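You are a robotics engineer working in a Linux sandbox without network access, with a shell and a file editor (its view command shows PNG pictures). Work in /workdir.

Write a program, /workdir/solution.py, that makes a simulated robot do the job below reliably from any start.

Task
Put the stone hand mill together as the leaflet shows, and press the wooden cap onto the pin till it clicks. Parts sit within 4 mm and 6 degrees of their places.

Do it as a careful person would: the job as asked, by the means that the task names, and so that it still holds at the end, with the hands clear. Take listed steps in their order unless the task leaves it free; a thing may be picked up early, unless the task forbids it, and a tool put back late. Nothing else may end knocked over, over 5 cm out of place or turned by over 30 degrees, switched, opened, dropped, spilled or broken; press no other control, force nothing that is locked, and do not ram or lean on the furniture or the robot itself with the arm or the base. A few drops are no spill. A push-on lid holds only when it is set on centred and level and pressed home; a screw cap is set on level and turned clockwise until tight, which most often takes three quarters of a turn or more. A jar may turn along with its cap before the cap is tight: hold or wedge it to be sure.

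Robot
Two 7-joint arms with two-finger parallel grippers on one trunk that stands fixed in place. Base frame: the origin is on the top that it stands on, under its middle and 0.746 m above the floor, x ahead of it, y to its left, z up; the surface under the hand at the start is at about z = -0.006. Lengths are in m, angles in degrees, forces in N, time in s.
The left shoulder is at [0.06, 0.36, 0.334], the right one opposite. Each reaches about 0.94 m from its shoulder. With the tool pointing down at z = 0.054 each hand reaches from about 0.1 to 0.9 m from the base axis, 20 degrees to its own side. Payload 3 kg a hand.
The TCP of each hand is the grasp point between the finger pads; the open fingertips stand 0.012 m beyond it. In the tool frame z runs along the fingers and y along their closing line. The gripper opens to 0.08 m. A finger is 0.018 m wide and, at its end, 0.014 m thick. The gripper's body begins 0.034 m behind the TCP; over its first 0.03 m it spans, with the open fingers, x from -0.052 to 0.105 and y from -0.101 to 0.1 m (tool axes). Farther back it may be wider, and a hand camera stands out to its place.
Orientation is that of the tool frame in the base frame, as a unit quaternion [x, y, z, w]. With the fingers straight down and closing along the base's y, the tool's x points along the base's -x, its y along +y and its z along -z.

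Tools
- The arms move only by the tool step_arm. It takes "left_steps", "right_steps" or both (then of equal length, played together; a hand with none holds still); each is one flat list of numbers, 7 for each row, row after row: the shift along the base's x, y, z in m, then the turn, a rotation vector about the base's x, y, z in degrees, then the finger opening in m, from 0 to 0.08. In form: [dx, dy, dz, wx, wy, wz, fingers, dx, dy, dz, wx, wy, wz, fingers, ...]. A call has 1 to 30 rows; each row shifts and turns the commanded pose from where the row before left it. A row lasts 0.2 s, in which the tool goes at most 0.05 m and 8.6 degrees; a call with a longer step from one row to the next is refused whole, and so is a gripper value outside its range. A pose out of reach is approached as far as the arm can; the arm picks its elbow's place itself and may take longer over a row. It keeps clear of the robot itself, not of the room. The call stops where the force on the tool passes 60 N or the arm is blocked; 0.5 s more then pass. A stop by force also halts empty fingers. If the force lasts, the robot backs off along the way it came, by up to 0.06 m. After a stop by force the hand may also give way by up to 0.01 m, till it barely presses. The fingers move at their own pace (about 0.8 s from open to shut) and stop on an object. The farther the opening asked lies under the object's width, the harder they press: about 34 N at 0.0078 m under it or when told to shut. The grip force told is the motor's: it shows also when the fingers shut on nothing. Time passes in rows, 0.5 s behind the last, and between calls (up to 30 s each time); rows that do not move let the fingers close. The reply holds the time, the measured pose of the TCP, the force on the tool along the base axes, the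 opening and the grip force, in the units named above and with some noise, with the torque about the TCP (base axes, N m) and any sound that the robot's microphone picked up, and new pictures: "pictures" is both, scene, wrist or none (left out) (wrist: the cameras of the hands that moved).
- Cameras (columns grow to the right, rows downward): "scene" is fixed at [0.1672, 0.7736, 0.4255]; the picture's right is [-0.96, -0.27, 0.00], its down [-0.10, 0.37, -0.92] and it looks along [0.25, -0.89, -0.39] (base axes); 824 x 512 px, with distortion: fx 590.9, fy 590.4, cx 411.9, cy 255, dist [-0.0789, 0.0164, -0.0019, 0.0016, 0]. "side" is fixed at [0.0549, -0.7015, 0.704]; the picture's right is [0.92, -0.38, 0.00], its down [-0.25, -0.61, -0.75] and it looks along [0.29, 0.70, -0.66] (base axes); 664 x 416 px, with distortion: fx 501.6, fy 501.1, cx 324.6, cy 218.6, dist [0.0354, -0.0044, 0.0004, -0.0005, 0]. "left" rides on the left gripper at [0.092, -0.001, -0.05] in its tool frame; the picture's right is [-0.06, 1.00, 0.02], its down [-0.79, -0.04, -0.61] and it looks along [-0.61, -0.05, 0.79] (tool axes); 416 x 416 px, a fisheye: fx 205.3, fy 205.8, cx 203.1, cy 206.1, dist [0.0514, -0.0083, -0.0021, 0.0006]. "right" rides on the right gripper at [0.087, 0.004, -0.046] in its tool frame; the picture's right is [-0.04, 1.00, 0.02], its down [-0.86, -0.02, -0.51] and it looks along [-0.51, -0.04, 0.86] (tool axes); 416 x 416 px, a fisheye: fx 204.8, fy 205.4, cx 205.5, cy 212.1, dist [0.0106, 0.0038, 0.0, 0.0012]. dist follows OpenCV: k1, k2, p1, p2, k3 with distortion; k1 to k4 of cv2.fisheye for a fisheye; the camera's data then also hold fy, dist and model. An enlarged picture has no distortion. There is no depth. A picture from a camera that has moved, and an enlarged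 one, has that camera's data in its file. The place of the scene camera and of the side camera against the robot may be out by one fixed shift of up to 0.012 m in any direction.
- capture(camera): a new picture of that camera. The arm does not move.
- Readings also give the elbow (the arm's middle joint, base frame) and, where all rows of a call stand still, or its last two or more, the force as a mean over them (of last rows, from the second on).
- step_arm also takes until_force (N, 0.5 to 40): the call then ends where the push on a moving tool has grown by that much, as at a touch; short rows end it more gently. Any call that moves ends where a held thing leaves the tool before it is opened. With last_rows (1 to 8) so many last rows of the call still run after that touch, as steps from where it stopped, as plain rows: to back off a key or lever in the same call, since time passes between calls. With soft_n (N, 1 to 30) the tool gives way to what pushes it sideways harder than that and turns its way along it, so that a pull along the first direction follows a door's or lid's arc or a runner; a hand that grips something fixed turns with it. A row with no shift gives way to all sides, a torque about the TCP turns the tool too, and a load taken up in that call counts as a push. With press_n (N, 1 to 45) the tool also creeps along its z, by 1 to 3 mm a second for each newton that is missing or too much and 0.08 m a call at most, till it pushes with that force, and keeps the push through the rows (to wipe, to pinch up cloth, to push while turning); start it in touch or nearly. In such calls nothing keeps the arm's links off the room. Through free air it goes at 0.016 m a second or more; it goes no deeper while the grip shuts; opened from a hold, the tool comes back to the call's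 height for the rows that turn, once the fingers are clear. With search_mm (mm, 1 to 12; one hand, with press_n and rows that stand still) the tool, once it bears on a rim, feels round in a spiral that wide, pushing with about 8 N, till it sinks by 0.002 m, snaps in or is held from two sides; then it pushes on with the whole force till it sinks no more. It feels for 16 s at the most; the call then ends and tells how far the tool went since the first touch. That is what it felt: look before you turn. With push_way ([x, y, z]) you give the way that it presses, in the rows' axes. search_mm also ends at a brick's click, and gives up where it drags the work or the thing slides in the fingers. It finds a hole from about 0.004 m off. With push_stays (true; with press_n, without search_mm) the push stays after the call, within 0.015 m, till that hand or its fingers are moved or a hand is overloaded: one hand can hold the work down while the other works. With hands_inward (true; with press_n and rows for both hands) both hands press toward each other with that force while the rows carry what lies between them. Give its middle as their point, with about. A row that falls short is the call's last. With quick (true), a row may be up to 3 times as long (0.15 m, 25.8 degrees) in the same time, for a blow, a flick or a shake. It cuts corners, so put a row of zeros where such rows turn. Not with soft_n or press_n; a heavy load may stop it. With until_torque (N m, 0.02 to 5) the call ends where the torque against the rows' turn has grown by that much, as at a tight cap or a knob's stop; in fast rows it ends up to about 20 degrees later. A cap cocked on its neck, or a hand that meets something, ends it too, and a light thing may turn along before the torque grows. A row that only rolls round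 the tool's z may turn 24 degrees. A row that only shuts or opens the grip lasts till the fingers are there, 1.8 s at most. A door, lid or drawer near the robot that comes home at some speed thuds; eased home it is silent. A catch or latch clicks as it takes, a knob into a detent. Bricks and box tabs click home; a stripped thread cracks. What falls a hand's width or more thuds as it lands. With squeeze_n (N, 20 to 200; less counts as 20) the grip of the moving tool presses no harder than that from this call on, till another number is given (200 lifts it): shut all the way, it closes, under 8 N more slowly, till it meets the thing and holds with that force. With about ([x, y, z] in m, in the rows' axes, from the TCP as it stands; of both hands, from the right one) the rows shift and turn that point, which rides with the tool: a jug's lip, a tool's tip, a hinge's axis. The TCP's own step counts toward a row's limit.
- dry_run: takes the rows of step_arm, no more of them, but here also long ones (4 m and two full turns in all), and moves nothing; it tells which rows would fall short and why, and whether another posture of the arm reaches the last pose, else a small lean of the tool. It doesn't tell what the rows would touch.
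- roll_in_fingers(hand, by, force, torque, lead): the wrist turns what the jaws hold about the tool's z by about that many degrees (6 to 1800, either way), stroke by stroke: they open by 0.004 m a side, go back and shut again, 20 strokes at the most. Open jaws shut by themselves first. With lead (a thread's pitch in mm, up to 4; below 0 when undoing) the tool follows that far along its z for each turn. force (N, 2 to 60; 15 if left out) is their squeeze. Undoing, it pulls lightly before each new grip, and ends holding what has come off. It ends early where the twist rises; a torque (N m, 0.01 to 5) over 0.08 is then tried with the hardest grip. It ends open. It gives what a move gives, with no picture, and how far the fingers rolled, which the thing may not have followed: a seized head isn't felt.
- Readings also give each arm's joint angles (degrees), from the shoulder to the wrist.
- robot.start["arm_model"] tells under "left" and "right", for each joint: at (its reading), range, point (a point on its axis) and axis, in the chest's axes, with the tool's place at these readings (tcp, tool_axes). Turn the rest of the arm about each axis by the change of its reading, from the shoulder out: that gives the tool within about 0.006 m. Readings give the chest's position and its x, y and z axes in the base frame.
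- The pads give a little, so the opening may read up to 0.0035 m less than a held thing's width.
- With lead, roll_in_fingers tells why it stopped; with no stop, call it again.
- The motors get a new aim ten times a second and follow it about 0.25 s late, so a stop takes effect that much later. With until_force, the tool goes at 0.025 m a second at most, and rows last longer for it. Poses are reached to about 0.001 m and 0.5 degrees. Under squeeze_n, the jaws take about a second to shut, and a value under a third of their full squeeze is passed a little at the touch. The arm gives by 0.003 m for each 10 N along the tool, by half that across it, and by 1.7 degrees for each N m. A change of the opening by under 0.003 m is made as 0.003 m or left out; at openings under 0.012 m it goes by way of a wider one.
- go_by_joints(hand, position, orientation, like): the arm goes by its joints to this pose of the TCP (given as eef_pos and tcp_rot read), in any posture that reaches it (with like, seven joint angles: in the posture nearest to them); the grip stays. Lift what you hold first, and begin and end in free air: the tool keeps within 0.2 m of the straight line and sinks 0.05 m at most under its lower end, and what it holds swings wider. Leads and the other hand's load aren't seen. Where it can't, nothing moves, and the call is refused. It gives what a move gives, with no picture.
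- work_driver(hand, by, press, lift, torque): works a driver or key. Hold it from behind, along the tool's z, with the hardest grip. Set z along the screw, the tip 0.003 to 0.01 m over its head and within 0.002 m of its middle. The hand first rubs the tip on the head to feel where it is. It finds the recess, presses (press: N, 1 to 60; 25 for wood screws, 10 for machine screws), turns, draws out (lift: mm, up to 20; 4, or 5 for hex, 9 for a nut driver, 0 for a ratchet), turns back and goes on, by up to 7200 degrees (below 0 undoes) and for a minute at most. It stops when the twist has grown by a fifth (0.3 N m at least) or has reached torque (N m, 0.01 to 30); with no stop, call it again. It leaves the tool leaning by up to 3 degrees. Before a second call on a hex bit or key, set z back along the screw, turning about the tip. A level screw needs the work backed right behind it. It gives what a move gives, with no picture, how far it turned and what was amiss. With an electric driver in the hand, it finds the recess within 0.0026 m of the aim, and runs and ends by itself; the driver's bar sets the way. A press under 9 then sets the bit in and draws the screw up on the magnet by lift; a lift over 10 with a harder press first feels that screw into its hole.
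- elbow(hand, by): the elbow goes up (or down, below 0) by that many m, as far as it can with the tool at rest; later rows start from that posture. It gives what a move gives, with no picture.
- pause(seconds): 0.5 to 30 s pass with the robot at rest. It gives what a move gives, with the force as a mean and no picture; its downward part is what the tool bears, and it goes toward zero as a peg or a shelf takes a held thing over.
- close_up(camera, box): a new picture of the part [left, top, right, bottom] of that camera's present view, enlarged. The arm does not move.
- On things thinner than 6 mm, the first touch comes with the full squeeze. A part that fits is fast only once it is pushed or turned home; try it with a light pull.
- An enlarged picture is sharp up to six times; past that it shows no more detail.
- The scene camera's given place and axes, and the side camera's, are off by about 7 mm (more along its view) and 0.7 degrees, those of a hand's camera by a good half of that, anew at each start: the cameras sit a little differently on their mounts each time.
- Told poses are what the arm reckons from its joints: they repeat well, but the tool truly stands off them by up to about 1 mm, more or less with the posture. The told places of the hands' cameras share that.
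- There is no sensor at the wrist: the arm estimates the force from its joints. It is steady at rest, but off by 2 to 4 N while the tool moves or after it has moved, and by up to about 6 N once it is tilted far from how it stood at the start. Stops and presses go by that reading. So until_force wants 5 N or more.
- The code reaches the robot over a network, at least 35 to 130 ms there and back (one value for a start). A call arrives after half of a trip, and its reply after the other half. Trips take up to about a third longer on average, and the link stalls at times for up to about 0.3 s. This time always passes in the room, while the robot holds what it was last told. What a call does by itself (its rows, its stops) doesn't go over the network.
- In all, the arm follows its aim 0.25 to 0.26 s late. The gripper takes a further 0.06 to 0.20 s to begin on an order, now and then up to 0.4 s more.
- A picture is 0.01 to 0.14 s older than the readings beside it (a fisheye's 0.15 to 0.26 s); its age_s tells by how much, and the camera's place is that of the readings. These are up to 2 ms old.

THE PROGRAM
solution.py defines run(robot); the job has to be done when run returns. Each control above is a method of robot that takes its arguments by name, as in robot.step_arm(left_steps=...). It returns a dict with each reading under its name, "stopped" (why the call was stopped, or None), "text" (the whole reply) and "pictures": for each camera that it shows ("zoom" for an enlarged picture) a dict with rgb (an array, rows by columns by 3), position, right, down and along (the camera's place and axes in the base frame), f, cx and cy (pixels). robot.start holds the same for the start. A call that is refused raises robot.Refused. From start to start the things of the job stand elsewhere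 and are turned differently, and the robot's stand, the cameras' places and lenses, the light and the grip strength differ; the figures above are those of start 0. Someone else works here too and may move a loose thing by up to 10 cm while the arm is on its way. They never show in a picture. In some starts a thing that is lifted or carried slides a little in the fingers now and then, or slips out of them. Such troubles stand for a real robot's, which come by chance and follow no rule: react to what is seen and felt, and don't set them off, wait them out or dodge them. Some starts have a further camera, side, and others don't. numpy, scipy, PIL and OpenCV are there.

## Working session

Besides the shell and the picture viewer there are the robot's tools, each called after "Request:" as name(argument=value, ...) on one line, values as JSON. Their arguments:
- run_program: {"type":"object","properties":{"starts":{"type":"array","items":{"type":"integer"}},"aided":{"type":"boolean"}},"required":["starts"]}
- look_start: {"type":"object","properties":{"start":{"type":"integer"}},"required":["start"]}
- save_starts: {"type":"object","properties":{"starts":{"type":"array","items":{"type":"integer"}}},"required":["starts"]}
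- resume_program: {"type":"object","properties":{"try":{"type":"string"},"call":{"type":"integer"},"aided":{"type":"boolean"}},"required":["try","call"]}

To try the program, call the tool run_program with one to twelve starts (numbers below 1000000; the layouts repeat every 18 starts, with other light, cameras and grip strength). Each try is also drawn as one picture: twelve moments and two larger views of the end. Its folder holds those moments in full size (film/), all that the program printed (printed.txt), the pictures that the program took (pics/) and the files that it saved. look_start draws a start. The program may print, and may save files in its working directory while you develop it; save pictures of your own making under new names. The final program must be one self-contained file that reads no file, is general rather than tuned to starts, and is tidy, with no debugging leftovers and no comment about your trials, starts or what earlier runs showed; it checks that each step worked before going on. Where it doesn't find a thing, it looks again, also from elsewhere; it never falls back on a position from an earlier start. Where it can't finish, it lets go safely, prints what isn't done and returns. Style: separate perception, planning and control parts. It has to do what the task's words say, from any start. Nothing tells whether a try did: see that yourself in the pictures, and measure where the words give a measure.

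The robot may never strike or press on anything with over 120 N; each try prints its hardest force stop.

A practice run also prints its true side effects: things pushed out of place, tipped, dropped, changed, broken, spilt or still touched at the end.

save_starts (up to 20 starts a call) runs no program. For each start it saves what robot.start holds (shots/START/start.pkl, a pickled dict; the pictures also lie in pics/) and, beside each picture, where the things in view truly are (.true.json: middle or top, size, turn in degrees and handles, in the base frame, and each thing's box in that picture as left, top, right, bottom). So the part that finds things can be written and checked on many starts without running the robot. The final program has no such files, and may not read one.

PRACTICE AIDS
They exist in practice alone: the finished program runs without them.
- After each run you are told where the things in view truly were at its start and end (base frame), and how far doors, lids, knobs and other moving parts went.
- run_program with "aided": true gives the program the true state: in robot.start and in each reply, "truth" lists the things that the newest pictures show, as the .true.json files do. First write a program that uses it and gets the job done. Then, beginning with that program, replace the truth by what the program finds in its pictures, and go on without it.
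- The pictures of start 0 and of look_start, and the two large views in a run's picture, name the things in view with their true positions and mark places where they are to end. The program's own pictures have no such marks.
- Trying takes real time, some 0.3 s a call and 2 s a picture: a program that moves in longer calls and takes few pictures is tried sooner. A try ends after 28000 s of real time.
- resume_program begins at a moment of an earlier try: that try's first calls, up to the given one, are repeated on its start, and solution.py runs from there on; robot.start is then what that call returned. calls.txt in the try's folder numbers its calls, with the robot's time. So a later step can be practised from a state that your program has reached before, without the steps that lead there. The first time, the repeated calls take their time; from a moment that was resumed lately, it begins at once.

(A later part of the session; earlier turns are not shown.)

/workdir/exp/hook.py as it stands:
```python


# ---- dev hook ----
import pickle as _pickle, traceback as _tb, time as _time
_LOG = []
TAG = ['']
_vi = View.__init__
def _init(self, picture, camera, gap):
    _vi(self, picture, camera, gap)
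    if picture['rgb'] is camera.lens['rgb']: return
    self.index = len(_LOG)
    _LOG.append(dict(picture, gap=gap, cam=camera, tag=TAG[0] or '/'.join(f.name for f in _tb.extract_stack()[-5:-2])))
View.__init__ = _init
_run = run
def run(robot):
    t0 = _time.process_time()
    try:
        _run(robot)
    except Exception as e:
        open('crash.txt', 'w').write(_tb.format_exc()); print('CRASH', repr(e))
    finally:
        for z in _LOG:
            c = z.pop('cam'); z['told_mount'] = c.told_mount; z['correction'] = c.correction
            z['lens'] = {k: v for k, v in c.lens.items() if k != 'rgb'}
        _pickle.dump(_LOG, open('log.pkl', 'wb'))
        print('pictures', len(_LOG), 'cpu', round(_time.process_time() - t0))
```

```bash
cd /workdir && cat src/e_*.py && cat ed.py build.sh
```

```text
# ======================================================================================
# Control
# ======================================================================================

ROW_TIME = 0.2
MOST_ROWS = 30
FREE_SPEED, CARRY_SPEED, NEAR_SPEED, TOUCH_SPEED = 0.2, 0.12, 0.04, 0.008

# What each arm looks for at first on its half of the table; what is missed is sought on both halves.
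FIRST_SOUGHT = {"left": ["stone"], "right": ["handle", "bridge", "pin", "cap"]}


class Trouble(Exception):
    """Something did not go as planned."""


def paced(path, speed):
    """Poses along the path, one for each row, that start and end gently."""
    turn_speed = min(38, 320 * speed)
    legs = [max(length(origin(b) - origin(a)) / speed, length(turn_between(a, b)) / turn_speed, 1e-6)
            for a, b in zip(path, path[1:])]
    times = np.cumsum([0, *legs])
    ramp = int(np.ceil(speed / NEAR_SPEED))
    count = int(np.ceil(times[-1] / ROW_TIME)) + ramp - 1
    steps = np.minimum(np.minimum(np.arange(count), np.arange(count)[::-1]) + 1, ramp)
    poses = []
    for place in np.interp(np.cumsum(steps) / steps.sum() * times[-1], times, np.arange(len(path))):
        i = min(int(place), len(path) - 2)
        poses.append(blend(path[i], path[i + 1], place - i))
    return poses


class Arm:
    """One arm with its gripper and camera.

    pose is measured, command is the pose that it hunts round; load is the held part, in the tool frame."""

    def __init__(self, robot, side):
        self.robot, self.side = robot, side
        self.heard_click = False
        self.read(robot.start)
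        self.command, self.opening = self.pose, WIDE_OPEN
        self.load, self.load_gap = None, 0.0
        self.camera = HandCamera(robot.capture(camera=side)["pictures"][side], self.pose)
        model = robot.start["arm_model"][side]
        self.limb = Limb(np.add(robot.start["chest position"], model["point"][0]), model, self.camera)

    def read(self, reply):
        self.pose = shift(reply[f"{self.side}_eef_pos"])
        self.pose[:3, :3] = Rotation.from_quat(reply[f"{self.side}_tcp_rot"]).as_matrix()
        self.gap = reply[f"{self.side}_finger_gap"]
        self.posture = np.array(reply[f"{self.side}_joint angles"])
        self.reply = reply

    def steps(self, poses):
        return {f"{self.side}_steps": [float(value) for a, b in zip([self.command, *poses], poses)
                                       for value in (*(origin(b) - origin(a)), *turn_between(a, b), self.opening)]}

    def order(self, control, goal, **arguments):
        """Give the robot an order that is to bring the hand to the goal, and take in its reply."""
        self.read(control(**arguments))
        self.heard_click |= bool(re.search(r"heard:.*(snap|click)", self.reply["text"]))
        on_course = goal is not None and not self.reply["stopped"] and self.is_at(goal, 2 * MM)
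        self.command = blend(goal, self.pose, 0.35) if on_course else self.pose
        if self.load and self.gap < self.load_gap / 2:
            kind, self.load = self.load.kind, None
            raise Trouble(f"the {kind} slipped out of the fingers")

    def play(self, poses, **options):
        self.order(self.robot.step_arm, None if "press_n" in options else poses[-1], **self.steps(poses), **options)

    def swing(self, postures):
        """Go through the postures by the joints, or by rows where that is refused. Tells whether the way was free."""
        for posture in joint_line(postures, 45):
            pose = self.limb.tool(posture)
            try:
                self.order(self.robot.go_by_joints, pose, hand=self.side, position=origin(pose).tolist(),
                           orientation=Rotation.from_matrix(pose[:3, :3]).as_quat().tolist(), like=posture.tolist())
            except self.robot.Refused:
                self.follow([self.limb.tool(step) for step in joint_line([self.posture, posture], 5)], CARRY_SPEED)
            if self.reply["stopped"] or not self.is_at(pose, 0.01):
                return False
        return True

    def follow(self, path, speed, **options):
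        """Go along the path. Tells whether the arm came to its end without being stopped."""
        poses = paced([self.command, *path], speed)
        for first in range(0, len(poses), MOST_ROWS):
            self.play(poses[first:first + MOST_ROWS], **options)
            if self.reply["stopped"]:
                return False
        return True

    def is_at(self, pose, tolerance):
        return (length(origin(pose) - origin(self.pose)) < tolerance
                and length(turn_between(self.pose, pose)) < tolerance / MM)

    def approach(self, pose, speed):
        return self.is_at(pose, 2 * MM) or self.follow([pose], speed)

    def glide(self, pose):
        """Make a short move through free air."""
        if not self.follow([pose], NEAR_SPEED):
            raise Trouble(f"the {self.side} arm was stopped")

    def creep(self, path, force=8):
        """Go slowly along the path, till something is touched. Tells whether the way was free."""
        return self.follow(path, TOUCH_SPEED, until_force=force)

    def rise(self, height, speed=NEAR_SPEED):
        """Go straight up. After a push the arm first has to unbend, and so it may take two goes."""
        goal = shift(height * Z) @ self.command
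        if self.follow([goal], speed) and not self.is_at(goal, 2 * MM):
            self.follow([goal], speed)

    def stay(self, rows, **options):
        self.play([self.command] * rows, **options)

    def set_fingers(self, opening):
        if opening != self.opening:
            self.opening = min(opening, WIDE_OPEN)
            self.stay(2)

    def carried(self):
        """Points on the fingers and their load, in the tool frame."""
        fingers = finger_points(round(max(self.gap, self.opening), 3))
        return np.concatenate([fingers, self.load.surface()]) if self.load else fingers

    def come_to_rest(self):
        """Wait till the hand stands still: a picture is older than the pose that is told with it."""
        for _ in range(5):
            before = self.pose
            self.read(self.robot.pause(seconds=0.5))
            if self.is_at(before, 0.25 * MM):
                return

    def look(self, points=None, margin=0.01):
        """The camera's whole picture, or an enlarged one of the points."""
        self.come_to_rest()
        if points is None:
            picture = self.robot.capture(camera=self.side)["pictures"][self.side]
        else:
            box = self.camera.frame(self.pose, points, margin)
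            picture = self.robot.close_up(camera=self.side, box=box)["pictures"]["zoom"]
        return View(picture, self.camera, self.gap)


class Crew:
    """The two arms: one works while the other waits high above the table."""

    def __init__(self, robot):
        self.arms = {side: Arm(robot, side) for side in ("right", "left")}
        self.limbs = {side: arm.limb for side, arm in self.arms.items()}
        self.scene = Scene([limb.shoulder for limb in self.limbs.values()],
                           np.mean([arm.pose[1, 3] for arm in self.arms.values()]))
        self.working = None

    def heard_click(self):
        return any(arm.heard_click for arm in self.arms.values())

    def raise_hands(self):
        for arm in self.arms.values():
            points = apply(arm.pose, np.concatenate([arm.limb.body(arm.posture), arm.carried()]))
            arm.approach(shift(max(self.scene.free_height - points[:, 2].min(), 0) * Z) @ arm.pose, CARRY_SPEED)

    def move(self, arm, goal, sink=0.0):
        """Take the arm to a pose in free air, from which it is to sink further. Tells whether there was a way."""
        speed, points = CARRY_SPEED if arm.load else FREE_SPEED, np.concatenate([arm.limb.hand, arm.carried()])
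        if length((apply(goal, points) - apply(arm.pose, points))[:, :2]).max() < 0.045 and (goal[2, 3] > arm.pose[2, 3] - 0.01):
            free = arm.follow([goal], speed)
        else:
            postures = crossing(self.scene, arm.limb, arm.posture, goal, arm.carried(), sink)
            if postures is None:
                return False
            arm.limb.barred.append(goal)
            free = (arm.approach(arm.limb.tool(postures[0]), speed) and arm.swing([arm.posture, *postures[1:]])
                    and arm.approach(goal, speed))
            arm.limb.barred.pop()
        if not free or not arm.is_at(goal, 5 * MM):
            arm.limb.barred.append(goal)
            raise Trouble(f"the {arm.side} arm was stopped on its way")
        return True

    def park(self, arm):
        """Take the arm up and out of the other's way."""
        spot = arm.limb.shoulder + 0.25 * Z
        spot[1] = np.clip(spot[1], self.scene.midline - 0.39, self.scene.midline + 0.39)
        for ahead in (0.38, 0.34, 0.42):
            pose = shift(spot + ahead * X) @ FINGERS_DOWN
            if arm.is_at(pose, 5 * MM) or self.move(arm, pose):
                return

    def call(self, arm):
        if self.working is not arm:
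            self.park(next(other for other in self.arms.values() if other is not arm))
            self.working = arm

    def travel(self, arm, goal, sink=0.0):
        self.call(arm)
        return self.move(arm, goal, sink)

    def nearest_first(self, point):
        """The arms in the order in which they suit a place, with a liking for the one at work."""
        return sorted(self.arms.values(),
                      key=lambda arm: max(length((point - arm.limb.shoulder)[:2]), 0.58) - 0.02 * (arm is self.working))


class Scout:
    """Carries the cameras about and keeps the scene up to date."""

    def __init__(self, crew):
        self.crew, self.scene = crew, crew.scene
        self.surveys = itertools.count()

    def aim(self, arm, target, distance, twist, pitch, rise=0.25):
        arm.set_fingers(WIDE_OPEN)
        poses = viewpoints(self.scene, arm.limb, target, distance, twist, pitch, rise)
        return any(self.crew.travel(arm, pose) for pose in itertools.islice(poses, 4))

    def calibrate(self, arm, height_known):
        """Calibrate the arm's camera on the base. Returns the views and the height of the base's face."""
        face, mirror = self.scene.things["base"].on_axis(BED_HEIGHT), np.sign(arm.limb.shoulder[1])
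        wishes = [(0.25, 0, 0), (0.16, 70, 0), (0.17, 0, 28), (0.19, 0, -20), (0.16, -60, 0), (0.17, -120, 10)]
        views = [arm.look(face[None], 0.085) for distance, twist, pitch in wishes
                 if self.aim(arm, face, distance, mirror * twist, pitch)]
        height = calibrate(arm.camera, views, face, 0.047, height_known) if len(views) >= 4 else None
        if height is None:
            raise Trouble(f"the {arm.side} camera's views of the base do not agree")
        return views, height

    def find_base(self, arm):
        """Find the base and the leaflet from above, and take the mill's size and the table's height."""
        scene, views = self.scene, []
        for offsets in ((0.12, -0.12), (-0.3, 0, 0.3)):
            views += [arm.look() for offset in offsets
                      if self.aim(arm, np.array([0.3, scene.midline + offset, scene.table]), 0.42, 0, 15)]
            found = overview(views, scene.spots())
            if found:
                break
        else:
            raise Trouble("the base and the leaflet are not to be seen")
        scene.add(*found)
        scene.midline = scene.things["base"].middle[1]
        close, height = self.calibrate(arm, False)
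        scene.table = height - BED_HEIGHT * MM
        scene.add(*overview(views, scene.spots()))
        base = measure_base(np.array([*scene.things["base"].middle[:2], height]), close)
        if base.score < RECOGNISED:
            raise Trouble("the base could not be measured")
        scene.add(base)
        scene.table, scene.scale = base.pose[2, 3], base.scale

    def survey(self, arm):
        """Pictures of the arm's half of the table; each survey is taken from somewhat other places."""
        base, mirror = origin(self.scene.things["base"].pose), np.sign(arm.limb.shoulder[1])
        nudge = 0.025 * np.sin(next(self.surveys) // 2 * np.array([2.1, 4.2, 0]))
        offsets = [(-0.05, 0.05), (0.06, 0.05), (0.06, 0.2), (-0.05, 0.2), (-0.05, 0.35), (0.06, 0.35)]
        return [arm.look() for x, y in offsets
                if self.aim(arm, np.array([base[0] + x, self.scene.midline + mirror * y, base[2]]) + nudge,
                            0.28, 0, 20)]

    def close_views(self, subjects, margin):
        """For each subject, given as points: its enlarged pictures from three sides."""
        target = (subjects[0].min(0) + subjects[0].max(0)) / 2
        for arm in self.crew.nearest_first(target):
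            way = -1 if (arm.posture * arm.limb.signs)[6] > 0 else 1
            sides = [[arm.look(points, margin) for points in subjects] for twist in (75, 0, -75)
                     if self.aim(arm, target, 0.17, way * twist, 0, 0.08)]
            if len(sides) >= 2:
                return list(zip(*sides))
        return [() for _ in subjects]

    def inspect(self, guess):
        """What a close look shows where a thing is thought to be."""
        return identify(guess, self.close_views([guess.surface()], 0.014)[0], self.scene.others(guess.kind))

    def search(self, kind, views):
        """Look closely at the likeliest places that a survey shows. Tells whether the thing was found."""
        scene, found = self.scene, []
        spots = scene.spots() if kind == "base" else scene.resting_spots()
        for guess in candidates(kind, [scene.scale], spots, views, scene.others(kind), 4):
            found = best_first([*found, self.inspect(guess)])
            if found[0].score > CERTAIN:
                break
        if not found or found[0].score < RECOGNISED:
            return False
        scene.add(found[0])
        return True

    def look_over(self, arm, kinds):
        """Survey the arm's half of the table for its board and these things. Tells whether all were found."""
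        scene, views = self.scene, self.survey(arm)
        half = scene.spots()[(scene.spots()[:, 1] - scene.midline) * arm.limb.shoulder[1] > 0]
        scene.add(*find_board(views, half, scene.scale, scene.others("board", "rack")))
        return all([self.search(kind, views) for kind in kinds])

    def take_stock(self):
        """Calibrate both cameras and find the things on the table."""
        first, second = sorted(self.crew.arms.values(), key=lambda arm: abs(arm.limb.shoulder[1] - self.scene.midline))
        self.find_base(first)
        self.look_over(first, FIRST_SOUGHT[first.side])
        self.calibrate(second, True)
        self.look_over(second, FIRST_SOUGHT[second.side])
        for arm in (second, first):
            missing = [kind for kind in SEATS if kind not in self.scene.things]
            if missing:
                self.look_over(arm, missing)

    def locate(self, kind):
        """Find a thing afresh: where it was last seen, or else anywhere on the table."""
        scene = self.scene
        last = scene.things.get(kind)
        if last:
            seen = self.inspect(last)
            if seen.score > (RECOGNISED if length(seen.middle - last.middle) < 3 * MM else CERTAIN):
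                scene.add(seen)
                return
        if kind != "base":
            scene.things.pop(kind, None)
        near = last.middle if last else origin(self.crew.working.pose)
        for arm in sorted(self.crew.arms.values(), key=lambda arm: (scene.midline - near[1]) * arm.limb.shoulder[1]):
            if self.look_over(arm, [kind]):
                return
        raise Trouble(f"the {kind} is not to be found")

    def review(self):
        """Measure the base and the parts on it afresh; a part that is no longer there is sought."""
        def stayed(thing, seen, least):
            return seen.score > (least if length(seen.middle - thing.middle) < 2 * MM else RECOGNISED)

        scene = self.scene
        base, bed = scene.things["base"], Thing("stone", scene.seat("stone"), scene.scale)
        hidden = ["pin"] if scene.is_seated("pin") and scene.is_seated("stone") else []
        mounted = [thing for thing in scene.others(*hidden) if thing.kind in SEATS and scene.is_over_bed(thing)]
        small = [thing for thing in mounted if thing.kind in ("pin", "cap")]
        mill = np.concatenate([thing.surface() for thing in [bed, *mounted]])
        views, *details = self.close_views([mill, *(thing.surface() for thing in small)], 0.025)
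        seen = refine(base, views, scene.others("base"))
        if not stayed(base, seen, FAINT):
            self.locate("base")
            moved = shift(scene.things["base"].middle - base.middle)
            scene.add(*(scene.things[kind].moved(moved) for kind in hidden), *(thing.moved(moved) for thing in mounted))
            raise Trouble("the base has moved")
        scene.add(seen)
        scene.add(*(scene.things[kind].at(scene.seat(kind)) for kind in hidden))
        for thing in sorted(mounted, key=lambda thing: -thing.middle[2]):
            seen = refine(thing, dict(zip(small, details)).get(thing, views), scene.others(thing.kind))
            if stayed(thing, seen, STILL_THERE):
                scene.add(seen)
            else:
                self.locate(thing.kind)
"""tiny edit helpers for dev"""
import re,glob
def _f(k): return glob.glob(f'/workdir/src/{k}_*.py')[0] if len(k)==1 else k
def sub(k,a,b,n=1):
    f=_f(k); s=open(f).read(); assert s.count(a)>=1 and (n==0 or s.count(a)==n),(s.count(a),a); open(f,'w').write(s.replace(a,b))
def redef(k,name,new):
    """replace a def/class (with its decorators) by new text; '' deletes"""
    f=_f(k); L=open(f).read().split('\n')
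    hits=[i for i,l in enumerate(L) if re.match(rf'\s*(def|class) {name}\b',l)]; assert len(hits)==1,(name,hits)
    i=hits[0]; ind=len(L[i])-len(L[i].lstrip()); j=i+1
    while j<len(L) and (not L[j].strip() or len(L[j])-len(L[j].lstrip())>ind): j+=1
    if new:
        while not L[j-1].strip(): j-=1
    while L[i-1].strip().startswith('@'): i-=1
    L[i:j]=new.strip('\n').split('\n') if new else []
    open(f,'w').write('\n'.join(L))
#!/bin/bash
# build.sh            -> final solution.py
# build.sh dev [x.py] -> with logging hook (and an experiment's run())
cd /workdir
python3 - "$@" <<'PY'
import sys,glob
parts=[open(f).read().strip('\n') for f in sorted(glob.glob('src/*.py'))]
s='\n\n\n'.join(parts)+'\n'
if len(sys.argv)>1:
    for f in sys.argv[2:]: s+=open(f).read()
    s+=open('exp/hook.py').read()
open('solution.py','w').write(s)
compile(s,'solution.py','exec')
print(s.count('\n'),'lines')
PY
```

```bash
cd /workdir && cat src/d_*.py
```

```text
# ======================================================================================
# Planning
# ======================================================================================

UPPER_ARM, FOREARM, ELBOW_OFFSET, WRIST_LENGTH, WRIST_OFFSET = 0.316, 0.384, 0.0825, 0.207, 0.088
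COLUMN_RADIUS, SHOULDER_RADIUS, SELF_MARGIN = 0.078, 0.065, 0.024
TRAVEL_HEIGHT = 0.125
WAY_DOWN = (0.14, 0.07, 0)
WORK_HALF_WIDTH = 0.57

# The parts in the leaflet's order, each with the part that carries it and its place on that part.
SEATS = {
    "pin": ("base", (0, 0, BORE_FLOOR)),
    "stone": ("base", (0, 0, BED_HEIGHT)),
    "bridge": ("stone", (0, 0, STONE_HEIGHT - SLOT_DEPTH)),
    "cap": ("base", (0, 0, BORE_FLOOR + PIN_SHOULDER)),
    "handle": ("stone", (0, HANDLE_OFFSET, STONE_HEIGHT - HANDLE_HOLE_DEPTH)),
}
MOST_SKEW = {"pin": 6, "stone": 1.5, "bridge": 4, "cap": 10, "handle": 5}
TAKERS = {"pin": ["base"], "stone": ["base"], "bridge": ["stone", "pin"], "cap": ["pin"], "handle": ["stone"]}


@dataclass(frozen=True)
class Stroke:
    """How a part goes in (mm): its way from the first touch, how short of home it is let go,
    how much shorter it may stop, and the push (N) that ends the stroke."""
    way: float
    short: float
    allowance: float
    force: float = 8


STROKES = {"pin": Stroke(24, 0.5, 12), "stone": Stroke(47.6, 0, 3, force=25), "bridge": Stroke(27.6, 3.5, 3),
           "cap": Stroke(9, 0, 5), "handle": Stroke(HANDLE_HOLE_DEPTH, 0.5, 10)}


def signed_angle(a, b, about):
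    return np.degrees(np.arctan2(dot(np.cross(a, b), about), dot(a, b)))


def barrier(value, easy, limit):
    """A cost that grows from zero at easy to four at the limit, and is infinite beyond it."""
    part = np.maximum((value - easy) / (limit - easy), 0)
    return np.where(part <= 1, 4 * part ** 2, np.inf)


def corner(a, b, opposite):
    """A triangle's angle (rad) between its sides a and b."""
    return np.arccos(np.clip((a * a + b * b - opposite ** 2) / (2 * a * b), -1, 1))


def is_among(pose, poses):
    """Whether the pose is much like one of the others."""
    return any(length((origin(pose) - origin(other)) / [1, 1, 4]) < 0.03 and length(turn_between(pose, other)) < 10
               for other in poses)


def mast_clearance(points):
    """The distance to the mast, which stands on a wide foot between the arms and leans back."""
    radius = np.interp(points[:, 2], (0.1, 0.15), (0.08, 0.02 + SELF_MARGIN))
    return (length(points[:, :2] + np.outer(points[:, 2], (0.15, 0))) - radius).min()


class Limb:
    """How an arm moves and what room its hand takes up. A posture is a row of seven joint angles.

    barred lists the poses that the arm has failed to get to."""

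    def __init__(self, shoulder, model, camera):
        self.shoulder, self.camera = shoulder, camera
        self.signs = np.where(np.arange(7) % 2, 1, np.sign(model["axis"][0][2]))
        low, high = model["range"][6]
        self.rolls = self.signs[6] * np.arange(low + 12, high - 12, 4)
        self.hand, self.wrist = hand_points(), wrist_points() * [1, self.signs[0], 1]
        self.camera_body = camera_points(origin(camera.told_mount))
        self.barred = []

    def bearing(self, point):
        return heading(point - self.shoulder)

    def tool(self, posture):
        links = [self.shoulder, 0 * Z, 0 * Z, (ELBOW_OFFSET, 0, UPPER_ARM), (-ELBOW_OFFSET, 0, FOREARM), 0 * Z,
                 (-WRIST_OFFSET, 0, WRIST_LENGTH)]
        pose = np.eye(4)
        for link, angle, joint in zip(links, posture * self.signs, (Z, Y, Z, Y, Z, Y, Z)):
            pose = pose @ shift(link) @ turn(angle * joint)
        return pose

    def postures(self, tool, heights):
        """Rough postures and their strain, for the pose raised by each height and for each roll of the hand."""
        roll = np.radians(self.rolls)[:, None]
        hinge = np.sin(roll) * tool[:3, 0] + np.cos(roll) * tool[:3, 1]
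        wrist = (origin(tool) - self.shoulder - WRIST_LENGTH * axis(tool) + np.array(heights)[:, None, None] * Z
                 + WRIST_OFFSET * (np.cos(roll) * tool[:3, 0] - np.sin(roll) * tool[:3, 1]))
        reach, ahead = length(wrist)[..., None], unit(wrist)
        upper, fore = np.hypot(UPPER_ARM, ELBOW_OFFSET), np.hypot(FOREARM, ELBOW_OFFSET)
        rise = corner(upper, reach, fore) + np.arctan(ELBOW_OFFSET / UPPER_ARM)
        fall = corner(fore, reach, upper) + np.arctan(ELBOW_OFFSET / FOREARM)

        # The elbow has to swing round the line to the wrist till the forearm stands square to the hinge.
        normal = np.cross(ahead, hinge)
        aside = dot(ahead, hinge) / np.tan(fall) / np.maximum(length(normal)[..., None], 1e-6)
        normal, aside = unit(normal), np.clip(aside, -1, 1)
        elbow = aside * np.cross(normal, ahead) + np.sqrt(1 - aside ** 2) * normal * np.sign(normal[..., 2:])
        elbow_axis, forearm = np.cross(elbow, ahead), np.cos(fall) * ahead - np.sin(fall) * elbow

        out = length(wrist[..., :2])[..., None]
        bend = np.degrees(rise + fall)
        twist, flex = signed_angle(elbow_axis, hinge, forearm), signed_angle(forearm, axis(tool), hinge)
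        bearing, stoop = np.degrees([np.arctan2(wrist[..., 1:2], wrist[..., :1]), np.arctan2(out, wrist[..., 2:]) - rise])
        strain = (barrier(np.abs(elbow_axis[..., 2:]), 0, 0.3) + barrier(np.abs(aside), 0.8, 0.99)
                  + barrier(bend, 163, 172) + barrier(bend, 125, 45) + barrier(out, 0.23, 0.198)
                  + barrier(np.abs(twist), 0, 152) + barrier(flex, -8, -26) + (roll / 2.5) ** 2)
        angles = np.broadcast_arrays(bearing, stoop, 0, bend, twist, flex, self.rolls[:, None])
        return np.concatenate(angles, -1) * self.signs, strain[..., 0]

    def stances(self, tool, heights):
        """The rough postures in which the pose, raised by each height in turn, is easiest to reach, and their strain."""
        postures, strain = self.postures(tool, heights)
        best = strain.max(0).argmin()
        return postures[:, best], np.inf if is_among(tool, self.barred) else strain[:, best].max()

    def stance(self, tool, heights=(0,)):
        """The same for the last height alone."""
        postures, strain = self.stances(tool, heights)
        return postures[-1], strain

    def settle(self, tool, near, same_roll):
        """The posture that reaches the pose exactly and lies nearest to the given one."""
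        def errors(posture):
            pose = self.tool(posture)
            return [*(origin(pose) - origin(tool)) / MM, *turn_between(tool, pose) * 4,
                    *(posture - near) * [0.01, 0.01, 0.01, 0.01, 0.01, 0.01, 0.01 + 0.1 * same_roll]]
        return least_squares(errors, near, method="lm", xtol=1e-4).x

    def body(self, posture):
        """Points on the hand (less its fingers), its camera and the wrist, in the tool frame."""
        flex, roll = (posture * self.signs)[5:]
        wrist = turn(-roll * Z) @ shift([WRIST_OFFSET, 0, -WRIST_LENGTH]) @ turn(-flex * Y)
        return np.concatenate([self.hand, self.camera_body, apply(wrist, self.wrist)])

    def aim(self, target, distance, twist, pitch, rise):
        """The tool pose whose camera has the target at this distance, rise above the picture's middle."""
        pose = turn(self.bearing(target) * Z) @ turn(pitch * Y) @ turn(twist * Z) @ FINGERS_DOWN
        seen = apply(pose @ self.camera.mount, unit(np.array([0, -rise, 1])) * distance)
        return shift(target - seen) @ pose


class Scene:
    """What is known of the table and the things on it.

    dead_ends lists poses of parts from which no hand could take them further."""

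    def __init__(self, shoulders, midline):
        self.columns = np.array(shoulders)[:, :2]
        self.things, self.dead_ends = {}, []
        self.table, self.scale, self.midline = 0.0, 1.0, midline

    @property
    def free_height(self):
        """The height above which only things that are already known can be met."""
        return self.table + (TRAVEL_HEIGHT if "leaflet" in self.things else SHAPES["leaflet"].height * MM + 0.03)

    @property
    def far_edge(self):
        """The leaflet stands at the back of the table; a wall may follow right behind it."""
        leaflet = self.things.get("leaflet")
        return leaflet.pose[0, 3] + leaflet.shape.high[0] * MM if leaflet else 0.7

    def add(self, *things):
        self.things.update((thing.kind, thing) for thing in things)

    def others(self, *kinds):
        return [thing for kind, thing in self.things.items() if kind not in kinds]

    def column_clearance(self, points):
        return length(points[:, None, :2] - self.columns).min() - COLUMN_RADIUS

    def clearance(self, points, *ignored, enough=0.03):
        """The least distance from the points to the table, its edges, the robot's columns and the things."""
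        least = min(enough, points[:, 2].min() - self.table, self.far_edge - points[:, 0].max(),
                    WORK_HALF_WIDTH - np.abs(points[:, 1] - self.midline).max(),
                    self.column_clearance(points), mast_clearance(points))
        for thing in self.others(*ignored):
            near = points[length(points - thing.middle) < thing.extent + least]
            least = thing.distance(near).min(initial=least)
        return least

    def spots(self, levels=(0,)):
        """A grid over the work area, at these heights above the table (nominal millimetres)."""
        return lattice(np.arange(0.12, self.far_edge - CELL, CELL),
                       self.midline + span_of(WORK_HALF_WIDTH - CELL / 2, CELL),
                       self.table + np.array(levels) * self.scale * MM)

    def resting_spots(self):
        """Where a loose part may rest: on the table, on a board, or on the mill."""
        base = self.things["base"]
        high = self.spots((BORE_FLOOR, BED_HEIGHT, BED_HEIGHT + STONE_HEIGHT))
        return np.concatenate([self.spots((0, BOARD_SIZE[2])), high[length((high - base.middle)[:, :2]) < 0.11]])

    def is_over_bed(self, thing):
        return length((thing.middle - self.things["base"].middle)[:2]) < STONE_RADIUS * self.scale * MM

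    def seat(self, kind):
        """The pose that a part has in the finished mill."""
        carrier, place = SEATS[kind]
        return self.things[carrier].pose @ shift(np.array(place) * self.scale * MM)

    def is_seated(self, kind):
        if kind not in self.things or SEATS[kind][0] not in self.things:
            return False
        thing = self.things[kind]
        goal = thing.at(self.seat(kind))
        skew = thing.tilt
        if kind == "bridge":
            skew = min(angle_between(sign * thing.pose[:3, 0], goal.pose[:3, 0]) for sign in (1, -1))
        return length((thing.middle - goal.middle) / [4, 4, 3]) < MM and skew < MOST_SKEW[kind]

    def is_capped(self):
        """Whether the cap sits on the pin's tip, pressed home or not."""
        cap = self.things.get("cap")
        if cap is None:
            return False
        offset = origin(cap.pose) - origin(self.seat("cap"))
        return length(offset[:2]) < 4 * MM and abs(offset[2]) < 12 * MM and cap.tilt < 15

    def seated_poses(self, thing):
        if thing.kind == "bridge":
            turns = [0 * Z, 180 * Z, 180 * X, 180 * Y]
        else:
            turns = [angle * Z for angle in range(0, 360, 15)]
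        seated = thing.at(self.seat(thing.kind))
        return [seated.moved(turn_about(seated.middle, seated.pose[:3, :3] @ degrees)) for degrees in turns]


def arm_clearance(scene, limb, tool, posture, *ignored):
    """The room round the hand, its camera and the wrist, less the margin that the robot keeps from itself."""
    body = apply(tool, limb.body(posture))
    other_shoulder = limb.shoulder * [1, -1, 1] + np.outer([-1, 0, 1], SHOULDER_RADIUS * Y)
    return min(scene.clearance(body, *ignored), scene.column_clearance(apply(tool, limb.hand)) - SELF_MARGIN,
               length(body[:, None] - other_shoulder).min() - SHOULDER_RADIUS - SELF_MARGIN / 2)


def joint_line(postures, step):
    """Postures on the way through the given ones, between which no big joint turns by more than the step."""
    for start, end in zip(postures, postures[1:]):
        count = int(np.abs((end - start) / [1, 1, 1, 1, 2, 2, 2]).max() / step) + 1
        yield from np.linspace(start, end, count + 1)[1:]


def crossing(scene, limb, posture, goal, carried, sink=0.0):
    """Postures that lead over the things, from straight above the hand to straight above the goal.

    carried are the points of the fingers and their load, in the tool frame; sink tells how much
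    lower than the goal the hand is to go later. Gives None if there is no such way."""
    def room(posture):
        tool = limb.tool(posture)
        return min(arm_clearance(scene, limb, tool, posture), scene.clearance(apply(tool, carried)),
                   apply(tool, points)[:, 2].min() - scene.free_height + 0.022)

    def ways(first, last):
        yield [first, last]
        halfway = limb.tool((first + last) / 2)
        inward = (origin(start) + origin(goal)) / 2 - origin(halfway) - 0.04 * X
        via = limb.settle(shift(inward * (X + Y)) @ halfway, (first + last) / 2, False)
        if limb.stance(limb.tool(via))[1] < np.inf:
            yield [first, via, last]

    start, points = limb.tool(posture), np.concatenate([limb.hand, limb.camera_body, carried])
    for floor in scene.free_height + np.arange(0, 0.25, 0.025):
        up, down = (max(floor - apply(pose, points)[:, 2].min(), 0) for pose in (start, goal))
        (_, at_goal, above), strain = limb.stances(goal, (-sink, 0, down))
        if strain == np.inf or arm_clearance(scene, limb, goal, at_goal) < 0:
            break
        first = limb.settle(shift(up * Z) @ start, posture, False)
        last = limb.settle(shift(down * Z) @ goal, above, True)
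        needed = min(room(first) - 2 * MM, room(last) - 2 * MM, 0.012)
        for way in ways(first, last):
            if all(room(between) > needed for between in joint_line(way, 3)):
                return way
    return None


def viewpoints(scene, limb, target, distance, twist, pitch, rise):
    """Poses above the things to look at the target from; those most like the wish come first."""
    changes = itertools.product((1, 1.2, 1.45, 1.75), range(-40, 41, 8))
    for factor, change in sorted(changes, key=lambda pair: 30 * pair[0] + abs(pair[1])):
        pose = limb.aim(target, factor * distance, twist, np.clip(pitch + change, -35, 48), rise)
        posture, strain = limb.stance(pose)
        lowest = apply(pose, np.concatenate([limb.body(posture), finger_points(WIDE_OPEN)]))[:, 2].min()
        if strain < 3 and lowest > scene.free_height and arm_clearance(scene, limb, pose, posture) > 0.02:
            yield pose


def lookout(scene, limb, entry, load, gap):
    """A pose above the entry and to one side of it, from which the load hides little of what is to take it."""
    def merit(pose):
        view, held = limb.camera.preview(pose, gap), load.moved(pose)
        posture, strain = limb.stance(pose)
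        if strain == np.inf or arm_clearance(scene, limb, pose, posture) < 5 * MM:
            return -np.inf
        shares = [view.shows(landmarks(scene.things[name], load.kind), [held, *scene.others(name)]).mean()
                  for name in TAKERS[load.kind]]
        return min(shares) - length(origin(pose) - origin(entry)) / 0.1

    offsets = [apply(turn(angle * Z), distance * X) for distance in (0.012, 0.025, 0.04) for angle in range(0, 360, 45)]
    return max((shift(offset + 0.012 * Z) @ entry for offset in [0 * Z, *offsets]), key=merit)


def landmarks(taker, kind):
    """Points on a thing that have to be in view when a part of this kind is fitted to it."""
    centre, radius = {"base": (BOSS_HEIGHT * Z, 12), "pin": ((PIN_LENGTH - 6) * Z, 5),
                      "stone": (STONE_HEIGHT * Z, 30)}[taker.kind]
    if kind == "handle":
        centre, radius = centre + HANDLE_OFFSET * Y, HANDLE_HOLE_RADIUS
    elif kind == "stone":
        centre, radius = BED_HEIGHT * Z, STONE_RADIUS
    return apply(taker.pose, ring(centre, radius) * taker.mm)


@dataclass(frozen=True, eq=False)
class Grip:
    """A tool pose in which the fingers close on a part, and the part as it lies once they have closed."""
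    tool: np.ndarray
    held: Thing
    width: float
    opening: float
    cost: float


@dataclass(frozen=True, eq=False)
class Plan:
    side: str
    grip: Grip
    goal: Thing
    cost: float
    final: bool = False

    @property
    def end(self):
        return self.goal.pose @ inverse(self.grip.held.pose) @ self.grip.tool


# How much wider than a part the fingers stand as they come down round it.
PLAY = 12 * MM

# Where a round part may be pinched: the height and the diameter there (mm), and what that costs.
WAISTS = {"pin": [(46, 10, 0), (52, 10, 0.5), (38, 10, 2), (20, 14, 3), (8, 14, 4), (58, 10, 5), (1, 14, 7)],
          "cap": [(9, 26, 0), (12, 26, 0.5)],
          "handle": [(70, 27, 0), (62, 27, 0.5), (48, 25, 2), (80, 26, 3), (34, 24, 4.5), (12, 16, 7)]}

# Where on a pad the part may bear (along the tool's x and z, in mm), and what that costs.
PAD_CONTACTS = [(0, 1, 0), (0, 6, 0.3), (0, 8, 0.6), (4, 8, 1.2), (-4, 8, 1.2), (6, 9, 3), (-6, 9, 3)]


def closing_on(line, up=Z):
    """The most nearly upright tool orientation that closes along the line."""
    pose = np.eye(4)
    across = unit(np.cross(up, line))
    pose[:3, :3] = np.column_stack([across, line, np.cross(across, line)])
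    return pose


def stone_grips(stone, round_pin):
    """One finger goes into the eye and one against the rim, clear of the slots."""
    wall = (STONE_RADIUS - EYE_RADIUS) * stone.mm + 2 * MM
    opening = wall + (3 if round_pin else 12) * MM
    height = STONE_HEIGHT * stone.mm + np.interp(stone.scale, (0.93, 1.05), (3.5, 2)) * MM
    for side, slant, sign in itertools.product((90, 270), range(-30, 31, 10), (1, -1)):
        out = (stone.pose @ turn((side + slant) * Z))[:3, 0]
        place = origin(stone.pose) + out * (STONE_RADIUS * stone.mm - wall / 2) + axis(stone.pose) * height
        yield Grip(shift(place) @ closing_on(sign * out, axis(stone.pose)), stone, wall, opening, (slant / 25) ** 2)


def skewed(thing, point, line, width, obstacles):
    """Ways to close on a long part askew: the pads turn it till it lies flat against them.

    Gives the part as it then lies, the closing line, the opening needed, and the cost."""
    for skew in (0, 22, -22, 44, -44) if np.ptp(thing.surface()[:, 2]) < 0.055 else (0,):
        angle, motion = np.radians(abs(skew)), turn_about(point, skew * Z)
        if skew == 0 or thing.moved(motion).overlap(obstacles) == 0:
            opening = width / np.cos(angle) + PAD_WIDTH * np.tan(angle) + PLAY
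            yield thing.moved(motion), motion[:3, :3] @ line, opening, abs(skew) / 5


def bar_pinches(bar, obstacles):
    long_way, wide_way, up = bar.pose[:3, :3].T
    faces = [face for face in (wide_way, up) if abs(face[2]) < 0.72]
    for face, offset in itertools.product(faces, (0, 12, -12, 29, -29)):
        point, across = bar.middle + offset * bar.mm * long_way, unit(face - face[2] * Z)
        width = (abs(across @ wide_way) * BRIDGE_SIZE[1] + abs(across @ up) * BRIDGE_SIZE[2]) * bar.mm
        righted = bar.moved(turn_about(point, swing(face, across)))
        for held, line, opening, cost in skewed(righted, point, across, width, obstacles):
            for back, sign in itertools.product(np.outer((3, -3, 6, -6), np.cross(line, held.pose[:3, 0])), (1, -1)):
                if back[2] > -1:
                    yield Grip(shift(point + back * MM) @ closing_on(sign * line), held, BRIDGE_SIZE[1] * bar.mm,
                               opening, cost + (offset / 20) ** 2 + 1.5 * (length(back) - 3))


def round_pinches(thing, obstacles):
    lying = 10 < thing.tilt < 170
    for height, diameter, cost in WAISTS[thing.kind]:
        point, width = thing.on_axis(height), diameter * thing.mm
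        if lying:
            closings = skewed(thing, point, unit(np.cross(axis(thing.pose), Z)), width, obstacles)
        else:
            closings = [(thing, thing.pose[:3, :3] @ turn(angle * Z)[:3, 0], width + PLAY, 0) for angle in range(0, 180, 15)]
        for (held, line, opening, extra), sign in itertools.product(closings, (1, -1)):
            yield Grip(shift(point) @ closing_on(sign * line), held, width, opening, cost + extra)
    span = thing.shape.height * thing.mm
    if abs(thing.tilt - 90) < 12 and span < WIDE_OPEN - PLAY / 2:
        for sign in (1, -1):
            end_to_end = shift(thing.middle) @ closing_on(sign * unit(axis(thing.pose) * (X + Y)))
            yield Grip(end_to_end, thing, span, min(span + PLAY, WIDE_OPEN), 5)


def grips(scene, thing):
    if thing.kind == "stone":
        return list(stone_grips(thing, scene.is_over_bed(thing)))
    pinches = (bar_pinches if thing.kind == "bridge" else round_pinches)(thing, scene.others(thing.kind))
    return [replace(pinch, tool=pinch.tool @ turn(pitch * Y) @ shift(-np.array([x, 0, z]) * MM), cost=pinch.cost + cost)
            for pinch in pinches for pitch in range(-55, 56, 11)
            for x, z, cost in PAD_CONTACTS if x == 0 or abs(pitch) > 20]


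def lean_cost(tool):
    lean = angle_between(axis(tool), -Z)
    return (lean / 22) ** 2 if lean < 62 else np.inf


def posture_cost(limb, tool):
    """How awkward it is for the arm to come down to a pose; infinite where it cannot."""
    return lean_cost(tool) + limb.stance(tool, WAY_DOWN)[1]


def crowding_cost(scene, limb, tool, opening, thing):
    """How close the hand comes to anything on its way down to a pose where it holds the thing."""
    heights = 0, 0.015, 0.04, 0.07, TRAVEL_HEIGHT
    way = [shift(height * Z) @ tool for height in heights]
    fingers = np.concatenate([apply(pose, finger_points(round(opening, 3))) for pose in way[:-1]])
    ignored = ("stone", "pin") if thing.kind == "stone" else (thing.kind,)
    cost = barrier(scene.clearance(fingers, *ignored, enough=6 * MM), 6 * MM, 1 * MM) / 3
    if cost == np.inf or thing.distance(apply(tool, limb.hand)).min() < 3 * MM:
        return np.inf
    least = np.inf
    for pose, posture in zip(way, limb.stances(tool, heights)[0]):
        least = min(least, arm_clearance(scene, limb, pose, posture, thing.kind))
        if least < 5 * MM:
            return np.inf
    return cost + barrier(least, 0.015, 5 * MM) / 2


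def best_plan(scene, limbs, thing, goals, most_lean, most_cost):
    """The best way to take the thing to one of the goals in one grip; None if there is none.

    Cheap estimates are refined only while they lead the queue."""
    def refinements(side, grip):
        hold = inverse(grip.held.pose) @ grip.tool
        ends = goal_poses @ hold
        upright = np.flatnonzero(-ends[:, 2, 2] > np.cos(np.radians(most_lean)))
        least = lean_cost(ends[ends[:, 2, 2].argmin()]) if len(upright) else np.inf
        yield grip.cost + lean_cost(grip.tool) + least, None
        cost = grip.cost + posture_cost(limbs[side], grip.tool)
        yield cost + least, None
        cost += crowding_cost(scene, limbs[side], grip.tool, grip.opening, thing)
        yield cost + least, None
        alike = side, *hold[:3, :3].round(2).flat, *(origin(hold) / 0.03).round()
        if alike not in rankings:
            rankings[alike] = sorted((posture_cost(limbs[side], ends[i]), i) for i in upright)
        best = Plan(side, grip, thing, np.inf)
        for estimate, i in rankings[alike][:24]:
            if cost + estimate + 1 >= best.cost:
                break
            yield cost + estimate, None
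            total = cost + posture_cost(limbs[side], ends[i]) + crowding_cost(scene, limbs[side], ends[i], grip.opening, goals[i])
            best = min(best, Plan(side, grip, goals[i], total), key=lambda plan: plan.cost)
        yield best.cost, best

    goal_poses, rankings = np.reshape([goal.pose for goal in goals], (-1, 4, 4)), {}
    queue = [(grip.cost, i, None, refinements(side, grip))
             for i, (side, grip) in enumerate(itertools.product(limbs, grips(scene, thing)))]
    heapq.heapify(queue)
    while queue and queue[0][0] < most_cost:
        _, i, plan, steps = queue[0]
        if plan:
            return plan
        cost, plan = next(steps)
        heapq.heapreplace(queue, (cost, i, plan, steps))
    return None


def free_spots(scene, limbs, thing):
    """Places on the table or on the plain board that have room round them and are easy to reach."""
    footprint = np.concatenate([ring(0 * Z, part * (thing.extent + 0.01)) for part in (0.1, 0.5, 1)])
    grid = lattice(np.arange(0.16, scene.far_edge - 0.1, 0.025), scene.midline + span_of(0.46, 0.025), [scene.table])
    board = scene.things.get("board")
    if board:
        on_board = board.distance(grid[:, None] + footprint + 5 * MM * Z).max(1) < 0
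        grid[on_board, 2] += board.shape.height * board.mm
    spots = np.array([spot for spot in grid if scene.clearance(spot + footprint + 6 * MM * Z, thing.kind) > 4 * MM])
    headroom = np.min([other.distance(spots + 0.08 * Z) for other in scene.others(thing.kind)], 0)
    to_edges = np.minimum(scene.far_edge - spots[:, 0], WORK_HALF_WIDTH - np.abs(spots[:, 1] - scene.midline))
    chosen, crowding = [], np.maximum(0.12 - headroom, 0) / 0.02 + np.maximum(0.28 - to_edges, 0) / 0.04
    for limb in 4 * list(limbs.values()):
        cost = crowding + ((length((spots - limb.shoulder)[:, :2]) - 0.33) / 0.08) ** 2
        chosen.append(spots[cost.argmin()])
        crowding = crowding + 100 * (length(spots - chosen[-1]) < 0.07)
    return chosen


def levelled(thing):
    """The part in the nearest attitude in which it can rest on a level top."""
    ways = [*thing.pose[:3, :3].T] if thing.kind == "bridge" else [axis(thing.pose)]
    if thing.kind != "bridge" and 45 < thing.tilt < 135:
        ways = [unit(Z - axis(thing.pose)[2] * axis(thing.pose))]
    up = max(ways, key=lambda way: abs(way[2]))
    return thing.moved(turn_about(thing.middle, swing(up * np.sign(up[2]), Z)))


def resting_poses(attitudes, spots):
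    return [attitude.moved(turn(yaw * Z)).set_down(spot)
            for attitude in attitudes for spot in spots for yaw in range(0, 360, 20)]


def handier_attitudes(thing):
    """The attitudes that are a quarter turn at most away, and closer to the one that the part has in the mill."""
    def turned(direction, to):
        return thing.moved(turn_about(thing.middle, swing(direction, to)))

    long_way, _, up = thing.pose[:3, :3].T
    if thing.kind == "bridge":
        # The hand is too wide to roll the bridge over near the table, so it goes by way of standing on end.
        way = long_way if abs(up[2]) < 0.7 and abs(long_way[2]) < 0.7 else up
        return [turned(sign * way, Z) for sign in (1, -1) if sign * way[2] > -0.5]
    if thing.tilt > 120:
        return [turned(up, X)]
    return [turned(up, Z)]


def is_handy(scene, limbs, thing):
    """Whether a hand can lean in from the side from which the part gets its next quarter turn.

    The hand's camera is underneath at one end of that turn, and has room there only beside a tall part."""
    camera_side = 1 if np.ptp(thing.surface()[:, 2]) > 0.055 else -1
    for attitude, limb in itertools.product(handier_attitudes(thing), limbs.values()):
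        rotation = turn_between(thing.pose, attitude.pose)
        if length(rotation) < 45:
            return True
        tool = shift(thing.middle + 0.025 * Z) @ turn(-rotation / 2) @ closing_on(camera_side * unit(rotation))
        posture, strain = limb.stance(tool, WAY_DOWN)
        if (strain + limb.stance(tool @ turn(180 * Z), WAY_DOWN)[1] < 7
                and arm_clearance(scene, limb, tool, posture, thing.kind) > 0.012):
            return True
    return False


def next_move(scene, limbs, thing):
    """The plan that takes a part into its seat, or else to a place from which it can be taken further."""
    lifted = shift(STROKES[thing.kind].short * thing.mm * Z)
    seats = [goal.moved(lifted) for goal in scene.seated_poses(thing)]
    direct = best_plan(scene, limbs, thing, seats, 47, 10 if thing.kind == "bridge" else 18)
    if direct:
        return replace(direct, final=True)
    spots = free_spots(scene, limbs, thing)
    for attitudes, most_cost in ((handier_attitudes(thing), 21), ([levelled(thing)], 32)):
        goals = [goal for goal in resting_poses(attitudes, spots)
                 if not is_among(goal.pose, scene.dead_ends) and is_handy(scene, limbs, goal)]
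        plan = best_plan(scene, limbs, thing, goals, 62, most_cost)
        if plan:
            return plan
        scene.dead_ends.append(thing.pose)
    return None
```

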